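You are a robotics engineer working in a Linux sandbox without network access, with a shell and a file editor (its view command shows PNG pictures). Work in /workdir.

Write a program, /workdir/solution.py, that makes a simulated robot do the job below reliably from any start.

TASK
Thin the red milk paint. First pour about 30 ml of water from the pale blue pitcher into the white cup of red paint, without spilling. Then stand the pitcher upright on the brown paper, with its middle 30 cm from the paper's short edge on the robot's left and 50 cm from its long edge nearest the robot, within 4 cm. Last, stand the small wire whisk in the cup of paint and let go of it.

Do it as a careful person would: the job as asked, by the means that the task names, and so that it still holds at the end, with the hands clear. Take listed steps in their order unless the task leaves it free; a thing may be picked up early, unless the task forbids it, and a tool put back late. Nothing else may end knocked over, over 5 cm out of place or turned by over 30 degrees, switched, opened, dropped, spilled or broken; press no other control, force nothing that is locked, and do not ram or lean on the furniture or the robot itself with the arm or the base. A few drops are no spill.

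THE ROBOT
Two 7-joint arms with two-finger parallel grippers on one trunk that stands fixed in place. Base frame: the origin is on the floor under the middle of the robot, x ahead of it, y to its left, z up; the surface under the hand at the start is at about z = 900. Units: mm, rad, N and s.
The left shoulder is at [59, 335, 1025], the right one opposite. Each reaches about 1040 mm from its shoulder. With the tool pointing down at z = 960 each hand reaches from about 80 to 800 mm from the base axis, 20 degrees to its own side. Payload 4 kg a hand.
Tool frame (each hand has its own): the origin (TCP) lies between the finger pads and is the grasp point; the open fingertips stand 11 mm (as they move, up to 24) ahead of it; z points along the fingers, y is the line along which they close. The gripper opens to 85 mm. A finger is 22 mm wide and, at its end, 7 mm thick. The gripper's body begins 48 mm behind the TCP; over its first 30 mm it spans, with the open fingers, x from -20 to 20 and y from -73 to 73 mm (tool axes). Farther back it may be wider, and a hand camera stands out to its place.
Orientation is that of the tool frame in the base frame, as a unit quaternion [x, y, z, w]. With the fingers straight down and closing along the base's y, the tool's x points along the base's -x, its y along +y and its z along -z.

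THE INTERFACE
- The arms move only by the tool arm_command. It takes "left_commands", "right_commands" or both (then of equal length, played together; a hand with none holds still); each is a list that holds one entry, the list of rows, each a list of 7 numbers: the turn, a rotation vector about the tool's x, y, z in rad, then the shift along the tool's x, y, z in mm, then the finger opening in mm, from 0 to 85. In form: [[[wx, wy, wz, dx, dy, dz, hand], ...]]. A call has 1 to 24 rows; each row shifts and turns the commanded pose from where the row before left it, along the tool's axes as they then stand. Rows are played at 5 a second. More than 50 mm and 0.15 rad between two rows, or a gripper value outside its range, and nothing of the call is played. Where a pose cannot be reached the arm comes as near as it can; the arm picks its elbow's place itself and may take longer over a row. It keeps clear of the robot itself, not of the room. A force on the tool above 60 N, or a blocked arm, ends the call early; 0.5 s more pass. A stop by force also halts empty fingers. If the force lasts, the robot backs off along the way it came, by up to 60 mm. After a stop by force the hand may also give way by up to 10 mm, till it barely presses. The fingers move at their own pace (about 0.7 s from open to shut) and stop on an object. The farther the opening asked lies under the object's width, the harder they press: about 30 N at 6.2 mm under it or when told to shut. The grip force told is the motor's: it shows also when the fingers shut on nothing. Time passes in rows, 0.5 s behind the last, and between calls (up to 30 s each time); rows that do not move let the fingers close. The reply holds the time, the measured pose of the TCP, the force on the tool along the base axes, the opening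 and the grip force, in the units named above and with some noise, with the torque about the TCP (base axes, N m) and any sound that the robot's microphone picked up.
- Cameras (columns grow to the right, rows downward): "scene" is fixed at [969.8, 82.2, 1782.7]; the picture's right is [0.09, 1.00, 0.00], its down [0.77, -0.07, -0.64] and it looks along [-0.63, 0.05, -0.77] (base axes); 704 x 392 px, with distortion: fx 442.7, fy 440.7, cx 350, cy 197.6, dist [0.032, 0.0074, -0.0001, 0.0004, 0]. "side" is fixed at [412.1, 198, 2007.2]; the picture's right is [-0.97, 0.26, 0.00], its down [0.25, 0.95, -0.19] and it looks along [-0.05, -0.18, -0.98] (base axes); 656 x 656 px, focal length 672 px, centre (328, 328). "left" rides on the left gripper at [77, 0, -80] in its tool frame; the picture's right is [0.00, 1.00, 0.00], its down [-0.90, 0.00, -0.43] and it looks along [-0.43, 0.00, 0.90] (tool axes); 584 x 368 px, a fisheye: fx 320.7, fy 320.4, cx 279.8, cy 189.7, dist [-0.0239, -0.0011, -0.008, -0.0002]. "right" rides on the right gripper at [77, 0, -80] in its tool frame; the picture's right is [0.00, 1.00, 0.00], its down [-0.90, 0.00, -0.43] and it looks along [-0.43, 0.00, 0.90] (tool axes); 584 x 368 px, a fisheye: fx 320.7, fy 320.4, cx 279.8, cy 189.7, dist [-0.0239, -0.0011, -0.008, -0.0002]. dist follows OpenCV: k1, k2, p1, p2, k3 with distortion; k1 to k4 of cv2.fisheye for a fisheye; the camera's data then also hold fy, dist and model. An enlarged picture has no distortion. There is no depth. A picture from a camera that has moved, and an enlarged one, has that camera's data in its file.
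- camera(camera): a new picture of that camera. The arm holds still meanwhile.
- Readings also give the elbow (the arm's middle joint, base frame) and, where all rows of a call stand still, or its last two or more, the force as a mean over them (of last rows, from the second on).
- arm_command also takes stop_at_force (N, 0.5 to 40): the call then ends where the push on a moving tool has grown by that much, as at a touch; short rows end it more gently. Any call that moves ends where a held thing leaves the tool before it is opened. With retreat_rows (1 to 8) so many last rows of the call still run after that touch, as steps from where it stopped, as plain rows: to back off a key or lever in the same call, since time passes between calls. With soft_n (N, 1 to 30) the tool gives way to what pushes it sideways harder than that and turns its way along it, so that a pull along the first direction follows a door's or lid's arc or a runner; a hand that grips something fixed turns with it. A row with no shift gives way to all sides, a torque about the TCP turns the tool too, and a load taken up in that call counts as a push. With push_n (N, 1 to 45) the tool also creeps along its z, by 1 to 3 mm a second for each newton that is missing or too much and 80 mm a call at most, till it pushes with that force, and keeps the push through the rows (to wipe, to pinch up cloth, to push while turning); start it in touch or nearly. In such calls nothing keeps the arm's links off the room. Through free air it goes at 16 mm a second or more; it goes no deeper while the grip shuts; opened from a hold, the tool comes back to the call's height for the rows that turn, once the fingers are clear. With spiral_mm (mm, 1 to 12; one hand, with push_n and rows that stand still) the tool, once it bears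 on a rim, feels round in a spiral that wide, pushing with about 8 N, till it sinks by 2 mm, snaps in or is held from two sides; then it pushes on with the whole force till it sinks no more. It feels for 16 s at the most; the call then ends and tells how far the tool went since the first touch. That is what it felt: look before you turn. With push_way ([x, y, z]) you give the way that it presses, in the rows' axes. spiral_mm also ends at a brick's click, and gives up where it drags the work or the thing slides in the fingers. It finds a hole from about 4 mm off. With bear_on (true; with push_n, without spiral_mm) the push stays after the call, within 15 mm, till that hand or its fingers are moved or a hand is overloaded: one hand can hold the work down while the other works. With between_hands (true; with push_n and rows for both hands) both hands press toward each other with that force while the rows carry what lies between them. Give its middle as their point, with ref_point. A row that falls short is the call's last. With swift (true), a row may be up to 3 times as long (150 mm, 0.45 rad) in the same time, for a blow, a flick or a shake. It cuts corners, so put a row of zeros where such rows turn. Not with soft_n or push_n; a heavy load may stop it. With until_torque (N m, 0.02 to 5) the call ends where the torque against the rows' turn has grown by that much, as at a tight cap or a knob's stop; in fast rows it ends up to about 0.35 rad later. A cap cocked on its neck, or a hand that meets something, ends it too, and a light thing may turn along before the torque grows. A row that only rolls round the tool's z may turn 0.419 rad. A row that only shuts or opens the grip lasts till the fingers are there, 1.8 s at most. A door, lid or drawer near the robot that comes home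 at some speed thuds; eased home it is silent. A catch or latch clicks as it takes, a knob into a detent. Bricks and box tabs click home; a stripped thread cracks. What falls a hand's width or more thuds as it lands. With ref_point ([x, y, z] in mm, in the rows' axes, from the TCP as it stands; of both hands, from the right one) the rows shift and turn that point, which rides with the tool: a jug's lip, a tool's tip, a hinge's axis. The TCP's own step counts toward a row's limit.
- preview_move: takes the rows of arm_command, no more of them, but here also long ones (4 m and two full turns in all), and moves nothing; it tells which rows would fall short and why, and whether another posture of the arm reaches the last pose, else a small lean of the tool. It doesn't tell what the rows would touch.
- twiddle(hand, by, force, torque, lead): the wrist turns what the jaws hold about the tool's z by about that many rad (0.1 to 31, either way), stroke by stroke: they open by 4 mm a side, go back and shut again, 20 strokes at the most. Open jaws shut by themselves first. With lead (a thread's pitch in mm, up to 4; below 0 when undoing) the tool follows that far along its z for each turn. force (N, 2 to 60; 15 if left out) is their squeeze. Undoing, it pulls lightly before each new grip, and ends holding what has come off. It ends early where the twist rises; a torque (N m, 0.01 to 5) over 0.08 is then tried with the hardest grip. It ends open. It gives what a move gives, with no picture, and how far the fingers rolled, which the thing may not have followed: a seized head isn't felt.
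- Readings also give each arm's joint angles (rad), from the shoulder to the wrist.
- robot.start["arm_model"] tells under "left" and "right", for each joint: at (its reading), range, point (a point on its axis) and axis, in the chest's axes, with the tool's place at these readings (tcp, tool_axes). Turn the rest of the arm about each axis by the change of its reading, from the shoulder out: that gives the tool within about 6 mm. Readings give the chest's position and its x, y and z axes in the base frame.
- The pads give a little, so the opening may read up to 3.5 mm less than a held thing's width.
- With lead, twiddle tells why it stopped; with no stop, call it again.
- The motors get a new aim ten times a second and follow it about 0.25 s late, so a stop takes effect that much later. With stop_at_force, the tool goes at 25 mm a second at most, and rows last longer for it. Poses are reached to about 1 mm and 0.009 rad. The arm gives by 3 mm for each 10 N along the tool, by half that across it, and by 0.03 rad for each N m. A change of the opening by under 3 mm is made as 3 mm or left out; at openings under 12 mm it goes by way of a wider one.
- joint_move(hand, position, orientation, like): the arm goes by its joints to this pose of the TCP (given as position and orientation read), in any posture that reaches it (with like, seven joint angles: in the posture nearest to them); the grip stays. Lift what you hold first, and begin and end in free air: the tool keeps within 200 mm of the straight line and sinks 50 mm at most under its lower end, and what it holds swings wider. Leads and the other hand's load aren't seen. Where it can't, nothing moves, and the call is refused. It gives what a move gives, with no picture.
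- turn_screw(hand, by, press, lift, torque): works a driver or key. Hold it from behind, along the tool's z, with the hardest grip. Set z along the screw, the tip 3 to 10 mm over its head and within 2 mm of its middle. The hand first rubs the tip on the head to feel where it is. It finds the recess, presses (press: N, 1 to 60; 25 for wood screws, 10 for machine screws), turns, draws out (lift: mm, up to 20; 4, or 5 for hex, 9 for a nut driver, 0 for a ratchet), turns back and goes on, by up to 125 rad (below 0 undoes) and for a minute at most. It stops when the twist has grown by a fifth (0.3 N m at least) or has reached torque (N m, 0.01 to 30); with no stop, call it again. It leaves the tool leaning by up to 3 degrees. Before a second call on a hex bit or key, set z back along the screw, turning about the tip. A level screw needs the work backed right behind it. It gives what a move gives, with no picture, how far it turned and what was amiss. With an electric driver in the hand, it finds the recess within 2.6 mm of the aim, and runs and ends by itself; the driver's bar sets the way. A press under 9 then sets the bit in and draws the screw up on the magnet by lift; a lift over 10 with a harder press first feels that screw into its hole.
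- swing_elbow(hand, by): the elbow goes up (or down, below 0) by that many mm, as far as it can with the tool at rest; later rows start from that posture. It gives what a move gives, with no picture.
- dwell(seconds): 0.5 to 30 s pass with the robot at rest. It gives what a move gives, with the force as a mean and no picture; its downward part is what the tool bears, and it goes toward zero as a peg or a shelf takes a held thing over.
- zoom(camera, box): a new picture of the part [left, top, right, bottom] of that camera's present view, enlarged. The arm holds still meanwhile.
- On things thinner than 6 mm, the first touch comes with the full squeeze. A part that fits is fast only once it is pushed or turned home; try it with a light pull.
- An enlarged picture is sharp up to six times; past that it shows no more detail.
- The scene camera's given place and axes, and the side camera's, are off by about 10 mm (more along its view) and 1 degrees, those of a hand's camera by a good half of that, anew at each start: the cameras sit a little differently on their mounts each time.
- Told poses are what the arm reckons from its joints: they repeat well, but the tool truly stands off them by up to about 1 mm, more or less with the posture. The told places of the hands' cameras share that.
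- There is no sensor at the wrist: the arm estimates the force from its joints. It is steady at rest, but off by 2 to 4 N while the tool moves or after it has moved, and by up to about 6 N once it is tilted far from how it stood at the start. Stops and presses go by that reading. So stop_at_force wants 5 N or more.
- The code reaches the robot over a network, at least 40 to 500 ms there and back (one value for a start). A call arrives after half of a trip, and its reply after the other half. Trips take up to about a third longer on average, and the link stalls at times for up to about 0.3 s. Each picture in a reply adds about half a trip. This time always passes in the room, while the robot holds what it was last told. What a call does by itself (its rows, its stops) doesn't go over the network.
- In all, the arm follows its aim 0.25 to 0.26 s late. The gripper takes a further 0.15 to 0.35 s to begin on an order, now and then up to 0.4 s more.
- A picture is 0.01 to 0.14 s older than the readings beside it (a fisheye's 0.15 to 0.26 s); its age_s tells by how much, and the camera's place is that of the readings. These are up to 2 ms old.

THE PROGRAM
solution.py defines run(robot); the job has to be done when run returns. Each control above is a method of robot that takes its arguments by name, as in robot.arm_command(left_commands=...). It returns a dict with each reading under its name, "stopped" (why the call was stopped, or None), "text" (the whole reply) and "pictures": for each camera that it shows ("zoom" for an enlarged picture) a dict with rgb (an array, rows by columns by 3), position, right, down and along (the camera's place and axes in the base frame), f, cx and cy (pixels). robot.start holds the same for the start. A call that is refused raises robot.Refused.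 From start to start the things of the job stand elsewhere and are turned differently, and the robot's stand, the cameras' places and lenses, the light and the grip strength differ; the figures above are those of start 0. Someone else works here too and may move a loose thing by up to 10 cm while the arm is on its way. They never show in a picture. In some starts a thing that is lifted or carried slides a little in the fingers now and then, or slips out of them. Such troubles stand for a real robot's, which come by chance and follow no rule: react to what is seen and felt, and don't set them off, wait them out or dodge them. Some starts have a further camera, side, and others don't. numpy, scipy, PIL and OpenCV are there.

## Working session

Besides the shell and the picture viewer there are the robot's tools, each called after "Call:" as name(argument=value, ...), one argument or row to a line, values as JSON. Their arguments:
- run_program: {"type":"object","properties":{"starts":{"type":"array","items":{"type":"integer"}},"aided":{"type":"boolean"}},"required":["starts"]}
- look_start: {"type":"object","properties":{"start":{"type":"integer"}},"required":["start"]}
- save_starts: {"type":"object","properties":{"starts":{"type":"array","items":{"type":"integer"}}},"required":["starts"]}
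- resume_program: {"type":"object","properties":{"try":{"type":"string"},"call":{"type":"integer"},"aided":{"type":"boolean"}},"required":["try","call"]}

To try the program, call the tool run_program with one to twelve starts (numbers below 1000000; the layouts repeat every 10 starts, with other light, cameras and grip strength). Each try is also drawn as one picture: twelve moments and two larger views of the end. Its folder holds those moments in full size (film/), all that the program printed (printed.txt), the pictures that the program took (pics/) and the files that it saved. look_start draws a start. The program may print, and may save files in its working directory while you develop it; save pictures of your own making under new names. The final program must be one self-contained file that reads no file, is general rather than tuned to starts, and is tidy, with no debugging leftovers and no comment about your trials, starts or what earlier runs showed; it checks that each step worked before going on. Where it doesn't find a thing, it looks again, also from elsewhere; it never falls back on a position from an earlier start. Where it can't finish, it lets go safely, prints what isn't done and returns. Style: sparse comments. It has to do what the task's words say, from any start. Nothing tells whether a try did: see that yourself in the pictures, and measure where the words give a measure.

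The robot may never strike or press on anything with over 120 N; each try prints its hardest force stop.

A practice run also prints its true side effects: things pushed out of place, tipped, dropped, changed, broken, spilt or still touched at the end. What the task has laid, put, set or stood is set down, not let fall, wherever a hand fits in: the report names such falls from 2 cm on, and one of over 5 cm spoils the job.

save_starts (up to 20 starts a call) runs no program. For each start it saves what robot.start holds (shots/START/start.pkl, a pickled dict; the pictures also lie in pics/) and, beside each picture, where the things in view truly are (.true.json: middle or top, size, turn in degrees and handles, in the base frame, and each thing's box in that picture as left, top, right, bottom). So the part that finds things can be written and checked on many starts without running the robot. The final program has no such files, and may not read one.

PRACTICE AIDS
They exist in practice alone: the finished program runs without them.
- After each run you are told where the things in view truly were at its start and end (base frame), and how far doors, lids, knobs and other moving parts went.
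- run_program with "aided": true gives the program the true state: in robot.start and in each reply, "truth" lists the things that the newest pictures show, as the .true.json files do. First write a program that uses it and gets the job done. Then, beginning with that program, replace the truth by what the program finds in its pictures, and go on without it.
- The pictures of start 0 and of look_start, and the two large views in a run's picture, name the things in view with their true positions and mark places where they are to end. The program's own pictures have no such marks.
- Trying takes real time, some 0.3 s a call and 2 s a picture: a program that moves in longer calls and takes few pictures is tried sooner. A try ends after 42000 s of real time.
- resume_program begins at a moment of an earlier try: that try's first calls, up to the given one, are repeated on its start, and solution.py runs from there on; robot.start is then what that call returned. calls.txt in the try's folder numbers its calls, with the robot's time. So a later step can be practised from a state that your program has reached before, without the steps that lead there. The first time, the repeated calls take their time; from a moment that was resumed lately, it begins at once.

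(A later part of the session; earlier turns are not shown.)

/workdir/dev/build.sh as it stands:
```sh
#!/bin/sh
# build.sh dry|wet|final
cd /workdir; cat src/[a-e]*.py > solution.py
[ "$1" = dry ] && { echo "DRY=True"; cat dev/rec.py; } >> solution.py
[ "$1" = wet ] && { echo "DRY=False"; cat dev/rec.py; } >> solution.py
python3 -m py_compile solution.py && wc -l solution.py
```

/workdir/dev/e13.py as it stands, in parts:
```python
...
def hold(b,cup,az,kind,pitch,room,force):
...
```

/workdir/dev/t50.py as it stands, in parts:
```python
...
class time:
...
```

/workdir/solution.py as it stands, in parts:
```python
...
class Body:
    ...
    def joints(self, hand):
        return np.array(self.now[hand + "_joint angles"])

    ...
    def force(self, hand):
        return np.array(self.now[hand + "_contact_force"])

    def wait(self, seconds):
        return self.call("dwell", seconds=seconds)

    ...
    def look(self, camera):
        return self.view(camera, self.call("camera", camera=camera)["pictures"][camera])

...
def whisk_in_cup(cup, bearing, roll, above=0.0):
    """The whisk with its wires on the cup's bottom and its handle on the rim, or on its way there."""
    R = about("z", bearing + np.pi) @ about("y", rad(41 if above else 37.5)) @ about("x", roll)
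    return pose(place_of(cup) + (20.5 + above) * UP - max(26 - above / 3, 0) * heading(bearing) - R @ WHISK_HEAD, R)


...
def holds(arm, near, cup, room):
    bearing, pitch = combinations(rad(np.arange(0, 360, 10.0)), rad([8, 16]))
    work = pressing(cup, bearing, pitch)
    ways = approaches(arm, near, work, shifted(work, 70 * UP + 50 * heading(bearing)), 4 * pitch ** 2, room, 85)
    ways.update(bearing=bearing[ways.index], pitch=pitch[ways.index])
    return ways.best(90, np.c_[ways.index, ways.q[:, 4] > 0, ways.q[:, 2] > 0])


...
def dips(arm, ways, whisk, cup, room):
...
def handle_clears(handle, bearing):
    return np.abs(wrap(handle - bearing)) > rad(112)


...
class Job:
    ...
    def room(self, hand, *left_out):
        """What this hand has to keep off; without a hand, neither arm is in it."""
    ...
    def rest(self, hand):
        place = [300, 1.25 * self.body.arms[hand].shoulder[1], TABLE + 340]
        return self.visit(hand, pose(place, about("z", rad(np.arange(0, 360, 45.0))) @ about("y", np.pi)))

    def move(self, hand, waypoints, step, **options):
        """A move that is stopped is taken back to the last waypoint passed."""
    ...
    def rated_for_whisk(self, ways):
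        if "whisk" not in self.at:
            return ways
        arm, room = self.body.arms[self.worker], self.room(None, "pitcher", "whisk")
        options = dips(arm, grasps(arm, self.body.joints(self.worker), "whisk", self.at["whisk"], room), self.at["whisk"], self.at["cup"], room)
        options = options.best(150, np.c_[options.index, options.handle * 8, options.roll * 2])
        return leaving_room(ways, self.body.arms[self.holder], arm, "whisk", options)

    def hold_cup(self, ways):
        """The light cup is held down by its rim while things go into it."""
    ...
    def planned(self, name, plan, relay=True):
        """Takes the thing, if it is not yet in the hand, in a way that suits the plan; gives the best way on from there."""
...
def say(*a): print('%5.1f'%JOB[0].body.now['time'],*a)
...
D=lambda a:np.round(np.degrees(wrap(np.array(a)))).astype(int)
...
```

```bash
cd /workdir; cat > dev/x8.py <<'E'

VARS=[{},dict(step=2.5),dict(step=45),dict(to=46),dict(force=9),dict(force=34),dict(bear=False),dict(bear=False,force=9),dict(stir=1),dict(to=0),dict(bear=False,force=34),dict(to=28)]
def pour(j):
    import os
    global PRESS_N
    b=j.body; n=int(os.getcwd().split('start')[-1]); h=j.holder; V=dict(step=16,to=15,force=20,bear=True,stir=0); V.update(VARS[(n//10)%12]); say('X',VARS[(n//10)%12])
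    PRESS_N=V['force']
    if not V['bear']: b.bear_down=lambda *a:None
    ways=j.rated_for_whisk(holds(b.arms[h],b.joints(h),j.at['cup'],j.room(None,'cup')))
    j.rest(j.worker); j.hold_cup(ways)
    def plan(ways,whisk):
        ways=dips(b.arms['left'],ways,whisk,j.at['cup'],j.room('left','whisk')); return ways(handle_clears(ways.handle,j.hold.bearing))
    way=j.planned('whisk',plan); j.move('left',way.path[:-2]@j.grip,22); grip=j.grip; o=[]
    at=lambda above: whisk_in_cup(j.at['cup'],way.handle,way.roll,above)@grip
    for k in range(14):
        t=time.time(); j.move('left',[at(V['to'])]+[at(V['to']+8),at(V['to'])]*8*V['stir'],V['step'],turn=.1); b.wait(1); j.move('left',[at(63)],V['step'],turn=.1); b.wait(2)
        o.append('%.0f'%(time.time()-t))
    b.look(h); say('X',*o,'Fz %.0f'%(b.force(h)[2]-j.unloaded),TRUTH['paint cup']['centre'],TRUTH['paint cup']['yaw'],D(j.hold.pitch))
_r2=run
def run(robot):
    global attempt
    if robot.start.get('truth'):
        Job.pour=pour; Job.stand_jug=Job.stand_whisk=Job.clear_off=lambda s:None
        a=attempt; attempt=lambda step,tries=8:a(step,1 if step.__name__=='pour' else tries)
    _r2(robot)
E
sh dev/build.sh wet; cat dev/x8.py >> solution.py; python3 -m py_compile solution.py; python3 -c "print([(n,(n//10)%12) for n in range(722,842,10)])"
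```

```text
1732 solution.py
[(722, 0), (732, 1), (742, 2), (752, 3), (762, 4), (772, 5), (782, 6), (792, 7), (802, 8), (812, 9), (822, 10), (832, 11)]
```

Call:
run_program(
  starts=[722,732,742,752,762,772,782,792,802,812,822,832],
  aided=true,
)

```text
start 722: the program ran to its end; ended at 252 s after 114 calls; force stops 0; side effects: spilled 11 ml, which were soaked up; paint cup is still touched; whisk is still touched; picture: runs/045_start722/film.png
truly, at the start (base frame, mm): pale blue pitcher middle [535.0, 141.0, 978.0], turned -105.0 degrees; paint cup middle [521.0, -184.0, 938.0], turned 108.0 degrees; papered table top top [540.0, -400.0, 900.0], turned -90.0 degrees; mini whisk middle [316.0, -99.0, 912.0], turned -6.0 degrees; bottle cap middle [326.0, 223.0, 1030.0], turned -28.0 degrees; bonding agent bottle middle [326.0, 223.0, 967.0], turned -28.0 degrees; used measuring scoop middle [356.0, 131.0, 918.0], turned -90.0 degrees; two-inch paint brush middle [405.0, -43.0, 907.0], turned 4.0 degrees; kraft paper sheet middle [534.0, -416.0, 900.0], its own corners [[172.0, 311.0, 900.0], [165.0, -1139.0, 900.0], [887.0, -1144.0, 900.0], [888.0, 335.0, 900.0]], 100% lying open
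truly, at the end (base frame, mm): pale blue pitcher middle [535.0, 141.0, 978.0], turned -105.0 degrees; paint cup middle [521.0, -184.0, 938.0], turned 108.0 degrees; papered table top top [540.0, -400.0, 900.0], turned -90.0 degrees; mini whisk middle [562.0, -184.0, 1025.0], turned 180.0 degrees; two-inch paint brush middle [405.0, -43.0, 907.0], turned 4.0 degrees; kraft paper sheet middle [534.0, -416.0, 900.0], its own corners [[172.0, 311.0, 900.0], [165.0, -1139.0, 900.0], [887.0, -1144.0, 900.0], [888.0, 335.0, 900.0]], 100% lying open; half-painted board middle [504.0, -524.0, 910.0], turned -21.0 degrees; used measuring scoop middle [356.0, 131.0, 918.0], turned -90.0 degrees
truly, parts that move: kitchen scale tare button slides from 0 (shut) to 2 (open) mm: -0 at the start, -0 to -0 on the way, -0 at the end

start 732: the program ran to its end; ended at 344 s after 114 calls; force stops 0; side effects: spilled 12 ml, which were soaked up; paint cup is still touched; whisk is still touched; picture: runs/045_start732/film.png
truly, at the start (base frame, mm): pale blue pitcher middle [535.0, 141.0, 978.0], turned -105.0 degrees; paint cup middle [521.0, -184.0, 938.0], turned 108.0 degrees; papered table top top [540.0, -400.0, 900.0], turned -90.0 degrees; mini whisk middle [316.0, -99.0, 912.0], turned -6.0 degrees; bottle cap middle [326.0, 223.0, 1030.0], turned -28.0 degrees; bonding agent bottle middle [326.0, 223.0, 967.0], turned -28.0 degrees; used measuring scoop middle [356.0, 131.0, 918.0], turned -90.0 degrees; two-inch paint brush middle [405.0, -43.0, 907.0], turned 4.0 degrees; kraft paper sheet middle [534.0, -416.0, 900.0], its own corners [[172.0, 311.0, 900.0], [165.0, -1139.0, 900.0], [887.0, -1144.0, 900.0], [888.0, 335.0, 900.0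]], 100% lying open
truly, at the end (base frame, mm): pale blue pitcher middle [535.0, 141.0, 978.0], turned -105.0 degrees; paint cup middle [521.0, -184.0, 938.0], turned 108.0 degrees; papered table top top [540.0, -400.0, 900.0], turned -90.0 degrees; mini whisk middle [568.0, -183.0, 1019.0], turned -177.0 degrees; two-inch paint brush middle [405.0, -43.0, 907.0], turned 4.0 degrees; kraft paper sheet middle [534.0, -416.0, 900.0], its own corners [[172.0, 311.0, 900.0], [165.0, -1139.0, 900.0], [887.0, -1144.0, 900.0], [888.0, 335.0, 900.0]], 100% lying open; half-painted board middle [504.0, -524.0, 910.0], turned -21.0 degrees; used measuring scoop middle [356.0, 131.0, 918.0], turned -90.0 degrees
truly, parts that move: kitchen scale tare button slides from 0 (shut) to 2 (open) mm: -0 at the start, -0 to -0 on the way, -0 at the end

start 742: the program ran to its end; ended at 209 s after 113 calls; force stops 0; side effects: spilled 9 ml, which were soaked up; paint cup is still touched; whisk is still touched; picture: runs/045_start742/film.png
truly, at the start (base frame, mm): pale blue pitcher middle [535.0, 141.0, 978.0], turned -105.0 degrees; paint cup middle [521.0, -184.0, 938.0], turned 108.0 degrees; papered table top top [540.0, -400.0, 900.0], turned -90.0 degrees; mini whisk middle [316.0, -99.0, 912.0], turned -6.0 degrees; bottle cap middle [326.0, 223.0, 1030.0], turned -28.0 degrees; bonding agent bottle middle [326.0, 223.0, 967.0], turned -28.0 degrees; used measuring scoop middle [356.0, 131.0, 918.0], turned -90.0 degrees; two-inch paint brush middle [405.0, -43.0, 907.0], turned 4.0 degrees; kraft paper sheet middle [534.0, -416.0, 900.0], its own corners [[172.0, 311.0, 900.0], [165.0, -1139.0, 900.0], [887.0, -1144.0, 900.0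], [888.0, 335.0, 900.0]], 100% lying open
truly, at the end (base frame, mm): pale blue pitcher middle [535.0, 141.0, 978.0], turned -105.0 degrees; paint cup middle [521.0, -184.0, 938.0], turned 108.0 degrees; papered table top top [540.0, -400.0, 900.0], turned -90.0 degrees; mini whisk middle [565.0, -187.0, 1023.0], turned -177.0 degrees; two-inch paint brush middle [405.0, -43.0, 907.0], turned 4.0 degrees; kraft paper sheet middle [534.0, -416.0, 900.0], its own corners [[172.0, 311.0, 900.0], [165.0, -1139.0, 900.0], [887.0, -1144.0, 900.0], [888.0, 335.0, 900.0]], 100% lying open; half-painted board middle [504.0, -524.0, 910.0], turned -21.0 degrees; used measuring scoop middle [356.0, 131.0, 918.0], turned -90.0 degrees
truly, parts that move: kitchen scale tare button slides from 0 (shut) to 2 (open) mm: -0 at the start, -0 to -0 on the way, -0 at the end

start 752: the program ran to its end; ended at 193 s after 113 calls; force stops 0; side effects: paint cup is still touched; whisk is still touched; picture: runs/045_start752/film.png
truly, at the start (base frame, mm): pale blue pitcher middle [535.0, 141.0, 978.0], turned -105.0 degrees; paint cup middle [521.0, -184.0, 938.0], turned 108.0 degrees; papered table top top [540.0, -400.0, 900.0], turned -90.0 degrees; mini whisk middle [316.0, -99.0, 912.0], turned -6.0 degrees; bottle cap middle [326.0, 223.0, 1030.0], turned -28.0 degrees; bonding agent bottle middle [326.0, 223.0, 967.0], turned -28.0 degrees; used measuring scoop middle [356.0, 131.0, 918.0], turned -90.0 degrees; two-inch paint brush middle [405.0, -43.0, 907.0], turned 4.0 degrees
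truly, at the end (base frame, mm): pale blue pitcher middle [535.0, 141.0, 978.0], turned -105.0 degrees; paint cup middle [521.0, -184.0, 938.0], turned 108.0 degrees; papered table top top [540.0, -400.0, 900.0], turned -90.0 degrees; mini whisk middle [565.0, -183.0, 1025.0], turned -180.0 degrees; two-inch paint brush middle [405.0, -43.0, 907.0], turned 4.0 degrees; kraft paper sheet middle [534.0, -416.0, 900.0], its own corners [[172.0, 311.0, 900.0], [165.0, -1139.0, 900.0], [887.0, -1144.0, 900.0], [888.0, 335.0, 900.0]], 100% lying open; half-painted board middle [504.0, -525.0, 910.0], turned -21.0 degrees; used measuring scoop middle [356.0, 131.0, 918.0], turned -90.0 degrees
truly, parts that move: kitchen scale tare button slides from 0 (shut) to 2 (open) mm: -0 at the start, -0 to -0 on the way, -0 at the end

start 762: the program ran to its end; ended at 231 s after 110 calls; force stops 0; side effects: spilled 11 ml, which were soaked up; paint cup is still touched; whisk is still touched; picture: runs/045_start762/film.png
truly, at the start (base frame, mm): pale blue pitcher middle [535.0, 141.0, 978.0], turned -105.0 degrees; paint cup middle [521.0, -184.0, 938.0], turned 108.0 degrees; papered table top top [540.0, -400.0, 900.0], turned -90.0 degrees; mini whisk middle [316.0, -99.0, 912.0], turned -6.0 degrees; bottle cap middle [326.0, 223.0, 1030.0], turned -28.0 degrees; bonding agent bottle middle [326.0, 223.0, 967.0], turned -28.0 degrees; used measuring scoop middle [356.0, 131.0, 918.0], turned -90.0 degrees; two-inch paint brush middle [405.0, -43.0, 907.0], turned 4.0 degrees; kraft paper sheet middle [534.0, -416.0, 900.0], its own corners [[172.0, 311.0, 900.0], [165.0, -1139.0, 900.0], [887.0, -1144.0, 900.0], [888.0, 335.0,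 900.0]], 100% lying open; half-painted board middle [504.0, -525.0, 910.0], turned -21.0 degrees
truly, at the end (base frame, mm): pale blue pitcher middle [535.0, 141.0, 978.0], turned -105.0 degrees; paint cup middle [522.0, -184.0, 938.0], turned 108.0 degrees; papered table top top [540.0, -400.0, 900.0], turned -90.0 degrees; mini whisk middle [567.0, -183.0, 1025.0], turned -180.0 degrees; two-inch paint brush middle [405.0, -43.0, 907.0], turned 4.0 degrees; kraft paper sheet middle [534.0, -416.0, 900.0], its own corners [[172.0, 311.0, 900.0], [165.0, -1139.0, 900.0], [887.0, -1144.0, 900.0], [888.0, 335.0, 900.0]], 100% lying open; half-painted board middle [504.0, -525.0, 910.0], turned -21.0 degrees; used measuring scoop middle [356.0, 131.0, 918.0], turned -90.0 degrees
truly, parts that move: kitchen scale tare button slides from 0 (shut) to 2 (open) mm: -0 at the start, -0 to -0 on the way, -0 at the end

start 772: the program ran to its end; ended at 214 s after 121 calls; force stops 0; side effects: spilled 10 ml, which were soaked up; paint cup is still touched; whisk is still touched; picture: runs/045_start772/film.png
truly, at the start (base frame, mm): pale blue pitcher middle [535.0, 141.0, 978.0], turned -105.0 degrees; paint cup middle [521.0, -184.0, 938.0], turned 108.0 degrees; papered table top top [540.0, -400.0, 900.0], turned -90.0 degrees; mini whisk middle [316.0, -99.0, 912.0], turned -6.0 degrees; bottle cap middle [326.0, 223.0, 1030.0], turned -28.0 degrees; bonding agent bottle middle [326.0, 223.0, 967.0], turned -28.0 degrees; used measuring scoop middle [356.0, 131.0, 918.0], turned -90.0 degrees; two-inch paint brush middle [405.0, -43.0, 907.0], turned 4.0 degrees
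truly, at the end (base frame, mm): pale blue pitcher middle [535.0, 141.0, 978.0], turned -105.0 degrees; paint cup middle [522.0, -183.0, 938.0], turned 108.0 degrees; papered table top top [540.0, -400.0, 900.0], turned -90.0 degrees; mini whisk middle [555.0, -148.0, 1028.0], turned -135.0 degrees; two-inch paint brush middle [405.0, -44.0, 907.0], turned 4.0 degrees; kraft paper sheet middle [534.0, -416.0, 900.0], its own corners [[172.0, 310.0, 900.0], [165.0, -1139.0, 900.0], [887.0, -1144.0, 900.0], [888.0, 335.0, 900.0]], 100% lying open; half-painted board middle [504.0, -525.0, 910.0], turned -21.0 degrees; used measuring scoop middle [356.0, 131.0, 918.0], turned -90.0 degrees; bottle cap middle [325.0, 222.0, 1030.0], turned -28.0 degrees; bonding agent bottle middle [325.0, 222.0, 967.0], turned -28.0 degrees
truly, parts that move: kitchen scale tare button slides from 0 (shut) to 2 (open) mm: -0 at the start, -0 to -0 on the way, -0 at the end

start 782: the program ran to its end; ended at 231 s after 112 calls; force stops 0; side effects: spilled 11 ml, which were soaked up; paint cup is still touched; whisk is still touched; picture: runs/045_start782/film.png
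truly, at the start (base frame, mm): pale blue pitcher middle [535.0, 141.0, 978.0], turned -105.0 degrees; paint cup middle [521.0, -184.0, 938.0], turned 108.0 degrees; papered table top top [540.0, -400.0, 900.0], turned -90.0 degrees; mini whisk middle [316.0, -99.0, 912.0], turned -6.0 degrees; bottle cap middle [326.0, 223.0, 1030.0], turned -28.0 degrees; bonding agent bottle middle [326.0, 223.0, 967.0], turned -28.0 degrees; used measuring scoop middle [356.0, 131.0, 918.0], turned -90.0 degrees; two-inch paint brush middle [405.0, -43.0, 907.0], turned 4.0 degrees; kraft paper sheet middle [534.0, -416.0, 900.0], its own corners [[172.0, 311.0, 900.0], [165.0, -1139.0, 900.0], [887.0, -1144.0, 900.0], [888.0, 335.0, 900.0]], 100% lying open
truly, at the end (base frame, mm): pale blue pitcher middle [535.0, 141.0, 978.0], turned -105.0 degrees; paint cup middle [522.0, -184.0, 938.0], turned 108.0 degrees; papered table top top [540.0, -400.0, 900.0], turned -90.0 degrees; mini whisk middle [565.0, -184.0, 1021.0], turned -177.0 degrees; two-inch paint brush middle [405.0, -43.0, 907.0], turned 4.0 degrees; kraft paper sheet middle [534.0, -416.0, 900.0], its own corners [[172.0, 311.0, 900.0], [165.0, -1139.0, 900.0], [887.0, -1144.0, 900.0], [888.0, 335.0, 900.0]], 100% lying open; half-painted board middle [504.0, -525.0, 910.0], turned -21.0 degrees; used measuring scoop middle [356.0, 131.0, 918.0], turned -90.0 degrees
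truly, parts that move: kitchen scale tare button slides from 0 (shut) to 2 (open) mm: -0 at the start, -0 to -0 on the way, -0 at the end

start 792: the program ran to its end; ended at 223 s after 109 calls; force stops 0; side effects: spilled 10 ml, which were soaked up; paint cup is still touched; whisk is still touched; picture: runs/045_start792/film.png
truly, at the start (base frame, mm): pale blue pitcher middle [535.0, 141.0, 978.0], turned -105.0 degrees; paint cup middle [521.0, -184.0, 938.0], turned 108.0 degrees; papered table top top [540.0, -400.0, 900.0], turned -90.0 degrees; mini whisk middle [316.0, -99.0, 912.0], turned -6.0 degrees; bottle cap middle [326.0, 223.0, 1030.0], turned -28.0 degrees; bonding agent bottle middle [326.0, 223.0, 967.0], turned -28.0 degrees; used measuring scoop middle [356.0, 131.0, 918.0], turned -90.0 degrees; two-inch paint brush middle [405.0, -43.0, 907.0], turned 4.0 degrees; kraft paper sheet middle [534.0, -416.0, 900.0], its own corners [[172.0, 311.0, 900.0], [165.0, -1139.0, 900.0], [887.0, -1144.0, 900.0], [888.0, 335.0, 900.0]], 100% lying open
truly, at the end (base frame, mm): pale blue pitcher middle [535.0, 141.0, 978.0], turned -105.0 degrees; paint cup middle [521.0, -184.0, 938.0], turned 108.0 degrees; papered table top top [540.0, -400.0, 900.0], turned -90.0 degrees; mini whisk middle [564.0, -183.0, 1021.0], turned -177.0 degrees; two-inch paint brush middle [405.0, -43.0, 907.0], turned 4.0 degrees; kraft paper sheet middle [534.0, -416.0, 900.0], its own corners [[172.0, 311.0, 900.0], [165.0, -1139.0, 900.0], [887.0, -1144.0, 900.0], [888.0, 335.0, 900.0]], 100% lying open; half-painted board middle [504.0, -524.0, 910.0], turned -21.0 degrees; used measuring scoop middle [356.0, 131.0, 918.0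], turned -90.0 degrees
truly, parts that move: kitchen scale tare button slides from 0 (shut) to 2 (open) mm: -0 at the start, -0 to -0 on the way, -0 at the end

start 802: the program ran to its end; ended at 237 s after 114 calls; force stops 0; side effects: spilled 11 ml, which were soaked up; paint cup is still touched; whisk is still touched; picture: runs/045_start802/film.png
truly, at the start (base frame, mm): pale blue pitcher middle [535.0, 141.0, 978.0], turned -105.0 degrees; paint cup middle [521.0, -184.0, 938.0], turned 108.0 degrees; papered table top top [540.0, -400.0, 900.0], turned -90.0 degrees; mini whisk middle [316.0, -99.0, 912.0], turned -6.0 degrees; bottle cap middle [326.0, 223.0, 1030.0], turned -28.0 degrees; bonding agent bottle middle [326.0, 223.0, 967.0], turned -28.0 degrees; used measuring scoop middle [356.0, 131.0, 918.0], turned -90.0 degrees; two-inch paint brush middle [405.0, -43.0, 907.0], turned 4.0 degrees; kraft paper sheet middle [534.0, -416.0, 900.0], its own corners [[172.0, 311.0, 900.0], [165.0, -1139.0, 900.0], [887.0, -1144.0, 900.0], [888.0, 335.0, 900.0]], 100% lying open; half-painted board middle [504.0, -525.0, 910.0], turned -21.0 degrees
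truly, at the end (base frame, mm): pale blue pitcher middle [535.0, 141.0, 978.0], turned -105.0 degrees; paint cup middle [521.0, -184.0, 938.0], turned 108.0 degrees; papered table top top [540.0, -400.0, 900.0], turned -90.0 degrees; mini whisk middle [565.0, -186.0, 1023.0], turned -179.0 degrees; two-inch paint brush middle [405.0, -43.0, 907.0], turned 4.0 degrees; kraft paper sheet middle [534.0, -416.0, 900.0], its own corners [[172.0, 311.0, 900.0], [165.0, -1139.0, 900.0], [887.0, -1144.0, 900.0], [888.0, 335.0, 900.0]], 100% lying open; half-painted board middle [504.0, -525.0, 910.0], turned -21.0 degrees; used measuring scoop middle [356.0, 131.0, 918.0], turned -90.0 degrees
truly, parts that move: kitchen scale tare button slides from 0 (shut) to 2 (open) mm: -0 at the start, -0 to -0 on the way, -0 at the end

start 812: the program ran to its end; ended at 254 s after 114 calls; force stops 0; side effects: spilled 11 ml, which were soaked up; paint cup is still touched; whisk is still touched; picture: runs/045_start812/film.png
truly, at the start (base frame, mm): pale blue pitcher middle [535.0, 141.0, 978.0], turned -105.0 degrees; paint cup middle [521.0, -184.0, 938.0], turned 108.0 degrees; papered table top top [540.0, -400.0, 900.0], turned -90.0 degrees; mini whisk middle [316.0, -99.0, 912.0], turned -6.0 degrees; bottle cap middle [326.0, 223.0, 1030.0], turned -28.0 degrees; used measuring scoop middle [356.0, 131.0, 918.0], turned -90.0 degrees; bonding agent bottle middle [326.0, 223.0, 967.0], turned -28.0 degrees; two-inch paint brush middle [405.0, -43.0, 907.0], turned 4.0 degrees
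truly, at the end (base frame, mm): pale blue pitcher middle [535.0, 141.0, 978.0], turned -105.0 degrees; paint cup middle [521.0, -184.0, 938.0], turned 108.0 degrees; papered table top top [540.0, -400.0, 900.0], turned -90.0 degrees; mini whisk middle [561.0, -179.0, 1024.0], turned 179.0 degrees; two-inch paint brush middle [405.0, -43.0, 907.0], turned 4.0 degrees; kraft paper sheet middle [534.0, -416.0, 900.0], its own corners [[172.0, 311.0, 900.0], [165.0, -1139.0, 900.0], [887.0, -1144.0, 900.0], [888.0, 335.0, 900.0]], 100% lying open; half-painted board middle [504.0, -524.0, 910.0], turned -21.0 degrees; used measuring scoop middle [356.0, 131.0, 918.0], turned -90.0 degrees
truly, parts that move: kitchen scale tare button slides from 0 (shut) to 2 (open) mm: -0 at the start, -0 to -0 on the way, -0 at the end

start 822: the program ran to its end; ended at 249 s after 114 calls; force stops 0; side effects: spilled 11 ml, which were soaked up; paint cup is still touched; whisk is still touched; picture: runs/045_start822/film.png
truly, at the start (base frame, mm): pale blue pitcher middle [535.0, 141.0, 978.0], turned -105.0 degrees; paint cup middle [521.0, -184.0, 938.0], turned 108.0 degrees; papered table top top [540.0, -400.0, 900.0], turned -90.0 degrees; mini whisk middle [316.0, -99.0, 912.0], turned -6.0 degrees; bottle cap middle [326.0, 223.0, 1030.0], turned -28.0 degrees; bonding agent bottle middle [326.0, 223.0, 967.0], turned -28.0 degrees; used measuring scoop middle [356.0, 131.0, 918.0], turned -90.0 degrees; two-inch paint brush middle [405.0, -43.0, 907.0], turned 4.0 degrees; kraft paper sheet middle [534.0, -416.0, 900.0], its own corners [[172.0, 311.0, 900.0], [165.0, -1139.0, 900.0], [887.0, -1144.0, 900.0], [888.0, 335.0, 900.0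]], 100% lying open
truly, at the end (base frame, mm): pale blue pitcher middle [534.0, 140.0, 978.0], turned -104.0 degrees; paint cup middle [520.0, -183.0, 938.0], turned 109.0 degrees; papered table top top [540.0, -400.0, 900.0], turned -90.0 degrees; mini whisk middle [569.0, -173.0, 1029.0], turned -165.0 degrees; two-inch paint brush middle [405.0, -44.0, 907.0], turned 4.0 degrees; kraft paper sheet middle [534.0, -416.0, 900.0], its own corners [[171.0, 309.0, 900.0], [166.0, -1140.0, 900.0], [888.0, -1144.0, 900.0], [887.0, 336.0, 900.0]], 100% lying open; half-painted board middle [504.0, -525.0, 910.0], turned -21.0 degrees; used measuring scoop middle [355.0, 130.0, 918.0], turned -90.0 degrees
truly, parts that move: kitchen scale tare button slides from 0 (shut) to 2 (open) mm: -0 at the start, -0 to -0 on the way, -0 at the end

start 832: the program ran to its end; ended at 210 s after 114 calls; force stops 0; side effects: spilled 10 ml, which were soaked up; paint cup is still touched; whisk is still touched; picture: runs/045_start832/film.png
truly, at the start (base frame, mm): pale blue pitcher middle [535.0, 141.0, 978.0], turned -105.0 degrees; paint cup middle [521.0, -184.0, 938.0], turned 108.0 degrees; papered table top top [540.0, -400.0, 900.0], turned -90.0 degrees; mini whisk middle [316.0, -99.0, 912.0], turned -6.0 degrees; bottle cap middle [326.0, 223.0, 1030.0], turned -28.0 degrees; bonding agent bottle middle [326.0, 223.0, 967.0], turned -28.0 degrees; used measuring scoop middle [356.0, 131.0, 918.0], turned -90.0 degrees; two-inch paint brush middle [405.0, -43.0, 907.0], turned 4.0 degrees; kraft paper sheet middle [534.0, -416.0, 900.0], its own corners [[172.0, 311.0, 900.0], [165.0, -1139.0, 900.0], [887.0, -1144.0, 900.0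], [888.0, 335.0, 900.0]], 100% lying open
truly, at the end (base frame, mm): pale blue pitcher middle [535.0, 141.0, 978.0], turned -105.0 degrees; paint cup middle [521.0, -184.0, 938.0], turned 108.0 degrees; papered table top top [540.0, -400.0, 900.0], turned -90.0 degrees; mini whisk middle [563.0, -187.0, 1023.0], turned -180.0 degrees; two-inch paint brush middle [405.0, -43.0, 907.0], turned 4.0 degrees; kraft paper sheet middle [534.0, -416.0, 900.0], its own corners [[172.0, 311.0, 900.0], [165.0, -1139.0, 900.0], [887.0, -1144.0, 900.0], [888.0, 335.0, 900.0]], 100% lying open; half-painted board middle [504.0, -525.0, 910.0], turned -21.0 degrees; used measuring scoop middle [356.0, 131.0, 918.0], turned -90.0 degrees
truly, parts that move: kitchen scale tare button slides from 0 (shut) to 2 (open) mm: -0 at the start, -0 to -0 on the way, -0 at the end
```

```bash
cd /workdir; for r in runs/045*; do echo "$(basename $r | cut -c10-) $(grep -E " X |Error|Stopped" $r/out.txt | cut -c9-120 | tr '\n' ' ')"; done; for n in 160 161 163 168; do echo $n; grep -E "gauge|SETTLE" runs/042_start$n/out.txt | awk '/gauge/{printf "%s:%s(%d) ",$4,$6,$NF-p; p=$NF} /SETTLE/{printf "| "}'; echo; done
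```

```text
722 {} 78 81 82 82 83 82 81 83 79 79 77 77 64 77 Fz 19 [521.0, -184.0, 938.0] 108.0 8 
732 {'step': 2.5} 45 47 44 46 69 80 86 85 82 67 69 70 68 78 Fz 19 [521.0, -184.0, 938.0] 108.0 8 
742 {'step': 45} 44 48 47 50 48 47 51 48 48 49 52 53 50 54 Fz 21 [521.0, -184.0, 938.0] 108.0 8 
752 {'to': 46} 10 10 11 10 10 11 11 11 11 11 11 12 12 11 Fz 20 [521.0, -184.0, 938.0] 108.0 8 
762 {'force': 9} 79 80 81 84 84 83 81 81 79 79 78 77 77 78 Fz 10 [522.0, -184.0, 938.0] 108.0 8 
772 {'force': 34} 75 69 67 66 67 66 65 66 67 66 66 64 65 65 Fz 33 [522.0, -183.0, 938.0] 108.0 16 
782 {'bear': False} 78 81 79 79 80 80 82 85 81 77 81 85 91 76 Fz 20 [522.0, -184.0, 938.0] 108.0 8 
792 {'bear': False, 'force': 9} 75 80 80 82 79 81 80 82 82 79 79 80 81 81 Fz 7 [521.0, -184.0, 938.0] 108.0 8 
802 {'stir': 1} 79 83 66 82 68 86 68 85 83 78 81 82 81 80 Fz 20 [521.0, -184.0, 938.0] 108.0 8 
812 {'to': 0} 116 85 89 90 106 87 89 120 122 83 88 81 77 77 Fz 19 [521.0, -184.0, 938.0] 108.0 8 
822 {'bear': False, 'force': 34} 70 69 69 68 52 71 70 68 70 68 67 66 65 65 Fz 34 [520.0, -183.0, 938.0] 109.0 16 
832 {'to': 28} 46 48 47 47 49 48 48 50 49 48 50 49 48 48 Fz 20 [521.0, -184.0, 938.0] 108.0 8 
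160
57.0:-0.4(412) 58.3:-9.9~(67) 48.1:-1.4(127) 48.1:-1.4(2) 48.1:-1.1(2) | 57.7:-1.1(81) 59.2:-1.4(57) 60.2:-1.1(62) 61.1:-1.1(67) 62.1:-6.4(57) 63.3:-5.3(64) 64.3:-0.4(64) 65.6:5.7(70) 65.6:16.0(61) 65.6:18.8(63) 55.8:28.8(262) 55.8:29.1(11) 55.8:29.1(12) | 
161
56.6:0.0(382) 58.0:0.0(29) 59.1:0.0(30) 59.9:0.0(29) 61.2:0.0(29) 62.1:0.0(29) 63.1:0.0(31) 64.1:-11.0(82) 65.2:-11.7(89) 55.6:6.7(168) 55.6:6.4(2) 55.6:6.7(3) | 63.8:6.7(76) 64.9:3.2(53) 66.2:7.8(50) 66.5:17.4(51) 66.5:19.5(49) 57.0:32.7(178) 57.0:32.7(3) 57.0:32.7(2) | 
163
56.8:0.0(614) 57.9:0.7(39) 58.9:0.0(38) 59.8:0.4(41) 61.2:0.4(39) 62.3:-0.4(42) 63.2:0.7(42) 64.2:-0.4(44) 65.3:0.7(41) 66.5:0.0(41) 67.2:0.4(43) 68.6:-11.4(58) 69.3:-9.6(92) 60.0:3.5(162) 60.0:3.5(2) 60.0:3.9(2) | 68.6:3.9(69) 69.3:0.0(43) 70.5:3.5(41) 71.9:11.4(39) 71.9:21.3(39) 61.9:32.3(99) 61.9:32.3(2) 61.9:32.3(2) | 
168
56.8:0.0(866) 58.2:-0.4(74) 58.9:0.4(66) 60.2:0.0(74) 60.9:0.0(75) 62.0:-5.0(76) 63.2:-2.5(78) 64.3:1.8(78) 65.3:13.8(75) 55.5:35.1(197) 55.5:35.1(3) 55.5:35.1(3) | 
```

```bash
cd /workdir; ls; wc -l src/*; cat dev/build.sh; cat dev/x7.py
```

```text
__pycache__
dev
old
pics
runs
shots
solution.py
src
start0
  319 src/a_base.py
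   92 src/b_view.py
   69 src/c1_calib.py
  157 src/c2_colour.py
  160 src/c3_find.py
  260 src/d_plan.py
  580 src/e_job.py
 1637 total
#!/bin/sh
# build.sh dry|wet|final
cd /workdir; cat src/[a-e]*.py > solution.py
[ "$1" = dry ] && { echo "DRY=True"; cat dev/rec.py; } >> solution.py
[ "$1" = wet ] && { echo "DRY=False"; cat dev/rec.py; } >> solution.py
python3 -m py_compile solution.py && wc -l solution.py

PICS=[]
def snap(j,tag):
    p=j.body.call('camera',camera='scene')['pictures']['scene']; PICS.append((j.body.now['time'],tag,cv2.imencode('.png',np.ascontiguousarray(p['rgb']))[1]))
def cupnow(j):
    j.body.look(j.holder); c=TRUTH['paint cup']; w=TRUTH['mini whisk']; return c['centre'][:2],c['yaw'],c['tilt'],w['centre'],w['yaw'],w['tilt']
def rws(b,hand,start,pts,step,turn,opening):
    r=np.array(b.rows(hand,start,paced(np.concatenate([start[None],np.reshape(pts,(-1,4,4))]),step,turn,False))); r[:,6]=opening; return r
def both(b,L,R=None):
    if R is None: r=b.call('arm_command',left_commands=[L.tolist()])
    else:
        n=max(len(L),len(R)); pad=lambda X:np.r_[X,np.tile(np.r_[np.zeros(6),X[-1,6]],(n-len(X),1))]
        r=b.call('arm_command',left_commands=[pad(L).tolist()],right_commands=[pad(R).tolist()])
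    b.asked['left']=float(L[-1,6]); return r['stopped']
def pour(j):
    import os
    b=j.body; n=int(os.getcwd().split('start')[-1]); h=j.holder
    ways=j.rated_for_whisk(holds(b.arms[h],b.joints(h),j.at['cup'],j.room(None,'cup')))
    j.rest(j.worker); j.hold_cup(ways)
    def plan(ways,whisk):
        ways=dips(b.arms['left'],ways,whisk,j.at['cup'],j.room('left','whisk')); return ways(handle_clears(ways.handle,j.hold.bearing))
    way=j.planned('whisk',plan); j.move('left',way.path[:-2]@j.grip,22); grip=j.grip
    at=lambda above: whisk_in_cup(j.at['cup'],way.handle,way.roll,above)@grip
    snap(j,'zero'); j.move('left',[at(15)],16,turn=.04); b.wait(1); j.move('left',[at(63)],12,turn=.04)
    for t in range(8): b.wait(5); snap(j,'warm%d'%t)
    try:
      for k in range(10):
        v='ABCDE'[(k+n//10)%5]; j.keep_pressing(); snap(j,'%d%s before'%(k,v)); c0=cupnow(j); lap=[]; t0=time.time()
        def L(tag):
            nonlocal t0
            lap.append('%s %.0f'%(tag,time.time()-t0)); t0=time.time()
        def after(tag):
            b.wait(8); L('w'); snap(j,'%d%s %s 8'%(k,v,tag)); b.wait(7); snap(j,'%d%s %s 16'%(k,v,tag)); L('w')
        j.held=None
        dip=np.r_[rws(b,'left',b.tool('left'),[at(15),at(0)],16,.04,0),[[0,0,0,0,0,0,25]]]
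        back=rws(b,'left',at(0),[at(0)@pose([0,0,-40])],12,.1,25); rel=rws(b,h,b.tool(h),[shifted(b.tool(h),20*UP)],4,.1,85)
        if v in 'AE':
            both(b,dip); L('dip')
            if v=='E': after('dip')
            both(b,back); L('back')
            if v=='E': after('back')
            b.shift(h,20*UP,4); L('free')
        if v=='B': both(b,np.r_[dip,back]); L('dipback'); b.shift(h,20*UP,4); L('free')
        if v=='C': both(b,np.r_[dip,back],np.r_[np.tile([0,0,0,0,0,0,85.],(len(dip),1)),rel]); L('all')
        if v=='D': both(b,dip); L('dip'); both(b,back,rel); L('backfree')
        after('end'); c=cupnow(j); say('X',k,v,*lap,'cup',np.subtract(c[0],c0[0]),c[1]-c0[1],c[2],'whisk',np.subtract(c[3][:2],c[0]),c[3][2],D(rad(c[4])-way.handle-np.pi),c[5])
        if c[2]>5 or k==9: break
        T=refind_cup([b.look(h)],j.at['cup'])
        if T is not None: j.at['cup']=T
        j.move(h,[shifted(pressing(j.at['cup'],j.hold.bearing,j.hold.pitch),3*UP)],6); b.wait(.5); j.unloaded=b.force(h)[2]; b.shift(h,-7*UP,3); j.press()
        c=cupnow(j); R=about('z',rad(c[4]))@about('y',rad(c[5]))@about('x',way.roll); W=pose(np.array(c[3])-R@[36.5,0,0],R)
        G=at(0); G=shifted(G,place_of(W@grip)-place_of(G)) if abs(wrap(rad(c[4])-way.handle-np.pi))<.12 else W@grip
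        b.follow('left',[G@pose([0,0,-30]),G],10); b.set_fingers('left',0)
        if abs(b.opening('left')-10)>3: say('X missed',b.opening('left')); break
        b.follow('left',[at(15),at(63)],14,turn=.05); j.held='whisk'; b.wait(10); snap(j,'%d recovered'%k); b.wait(25)
    finally: pickle.dump(PICS,open('pics.pkl','wb'))
_r2=run
def run(robot):
    global attempt
    if robot.start.get('truth'):
        Job.pour=pour; Job.stand_jug=Job.stand_whisk=Job.clear_off=lambda s:None
        a=attempt; attempt=lambda step,tries=8:a(step,1 if step.__name__=='pour' else tries)
    _r2(robot)
```

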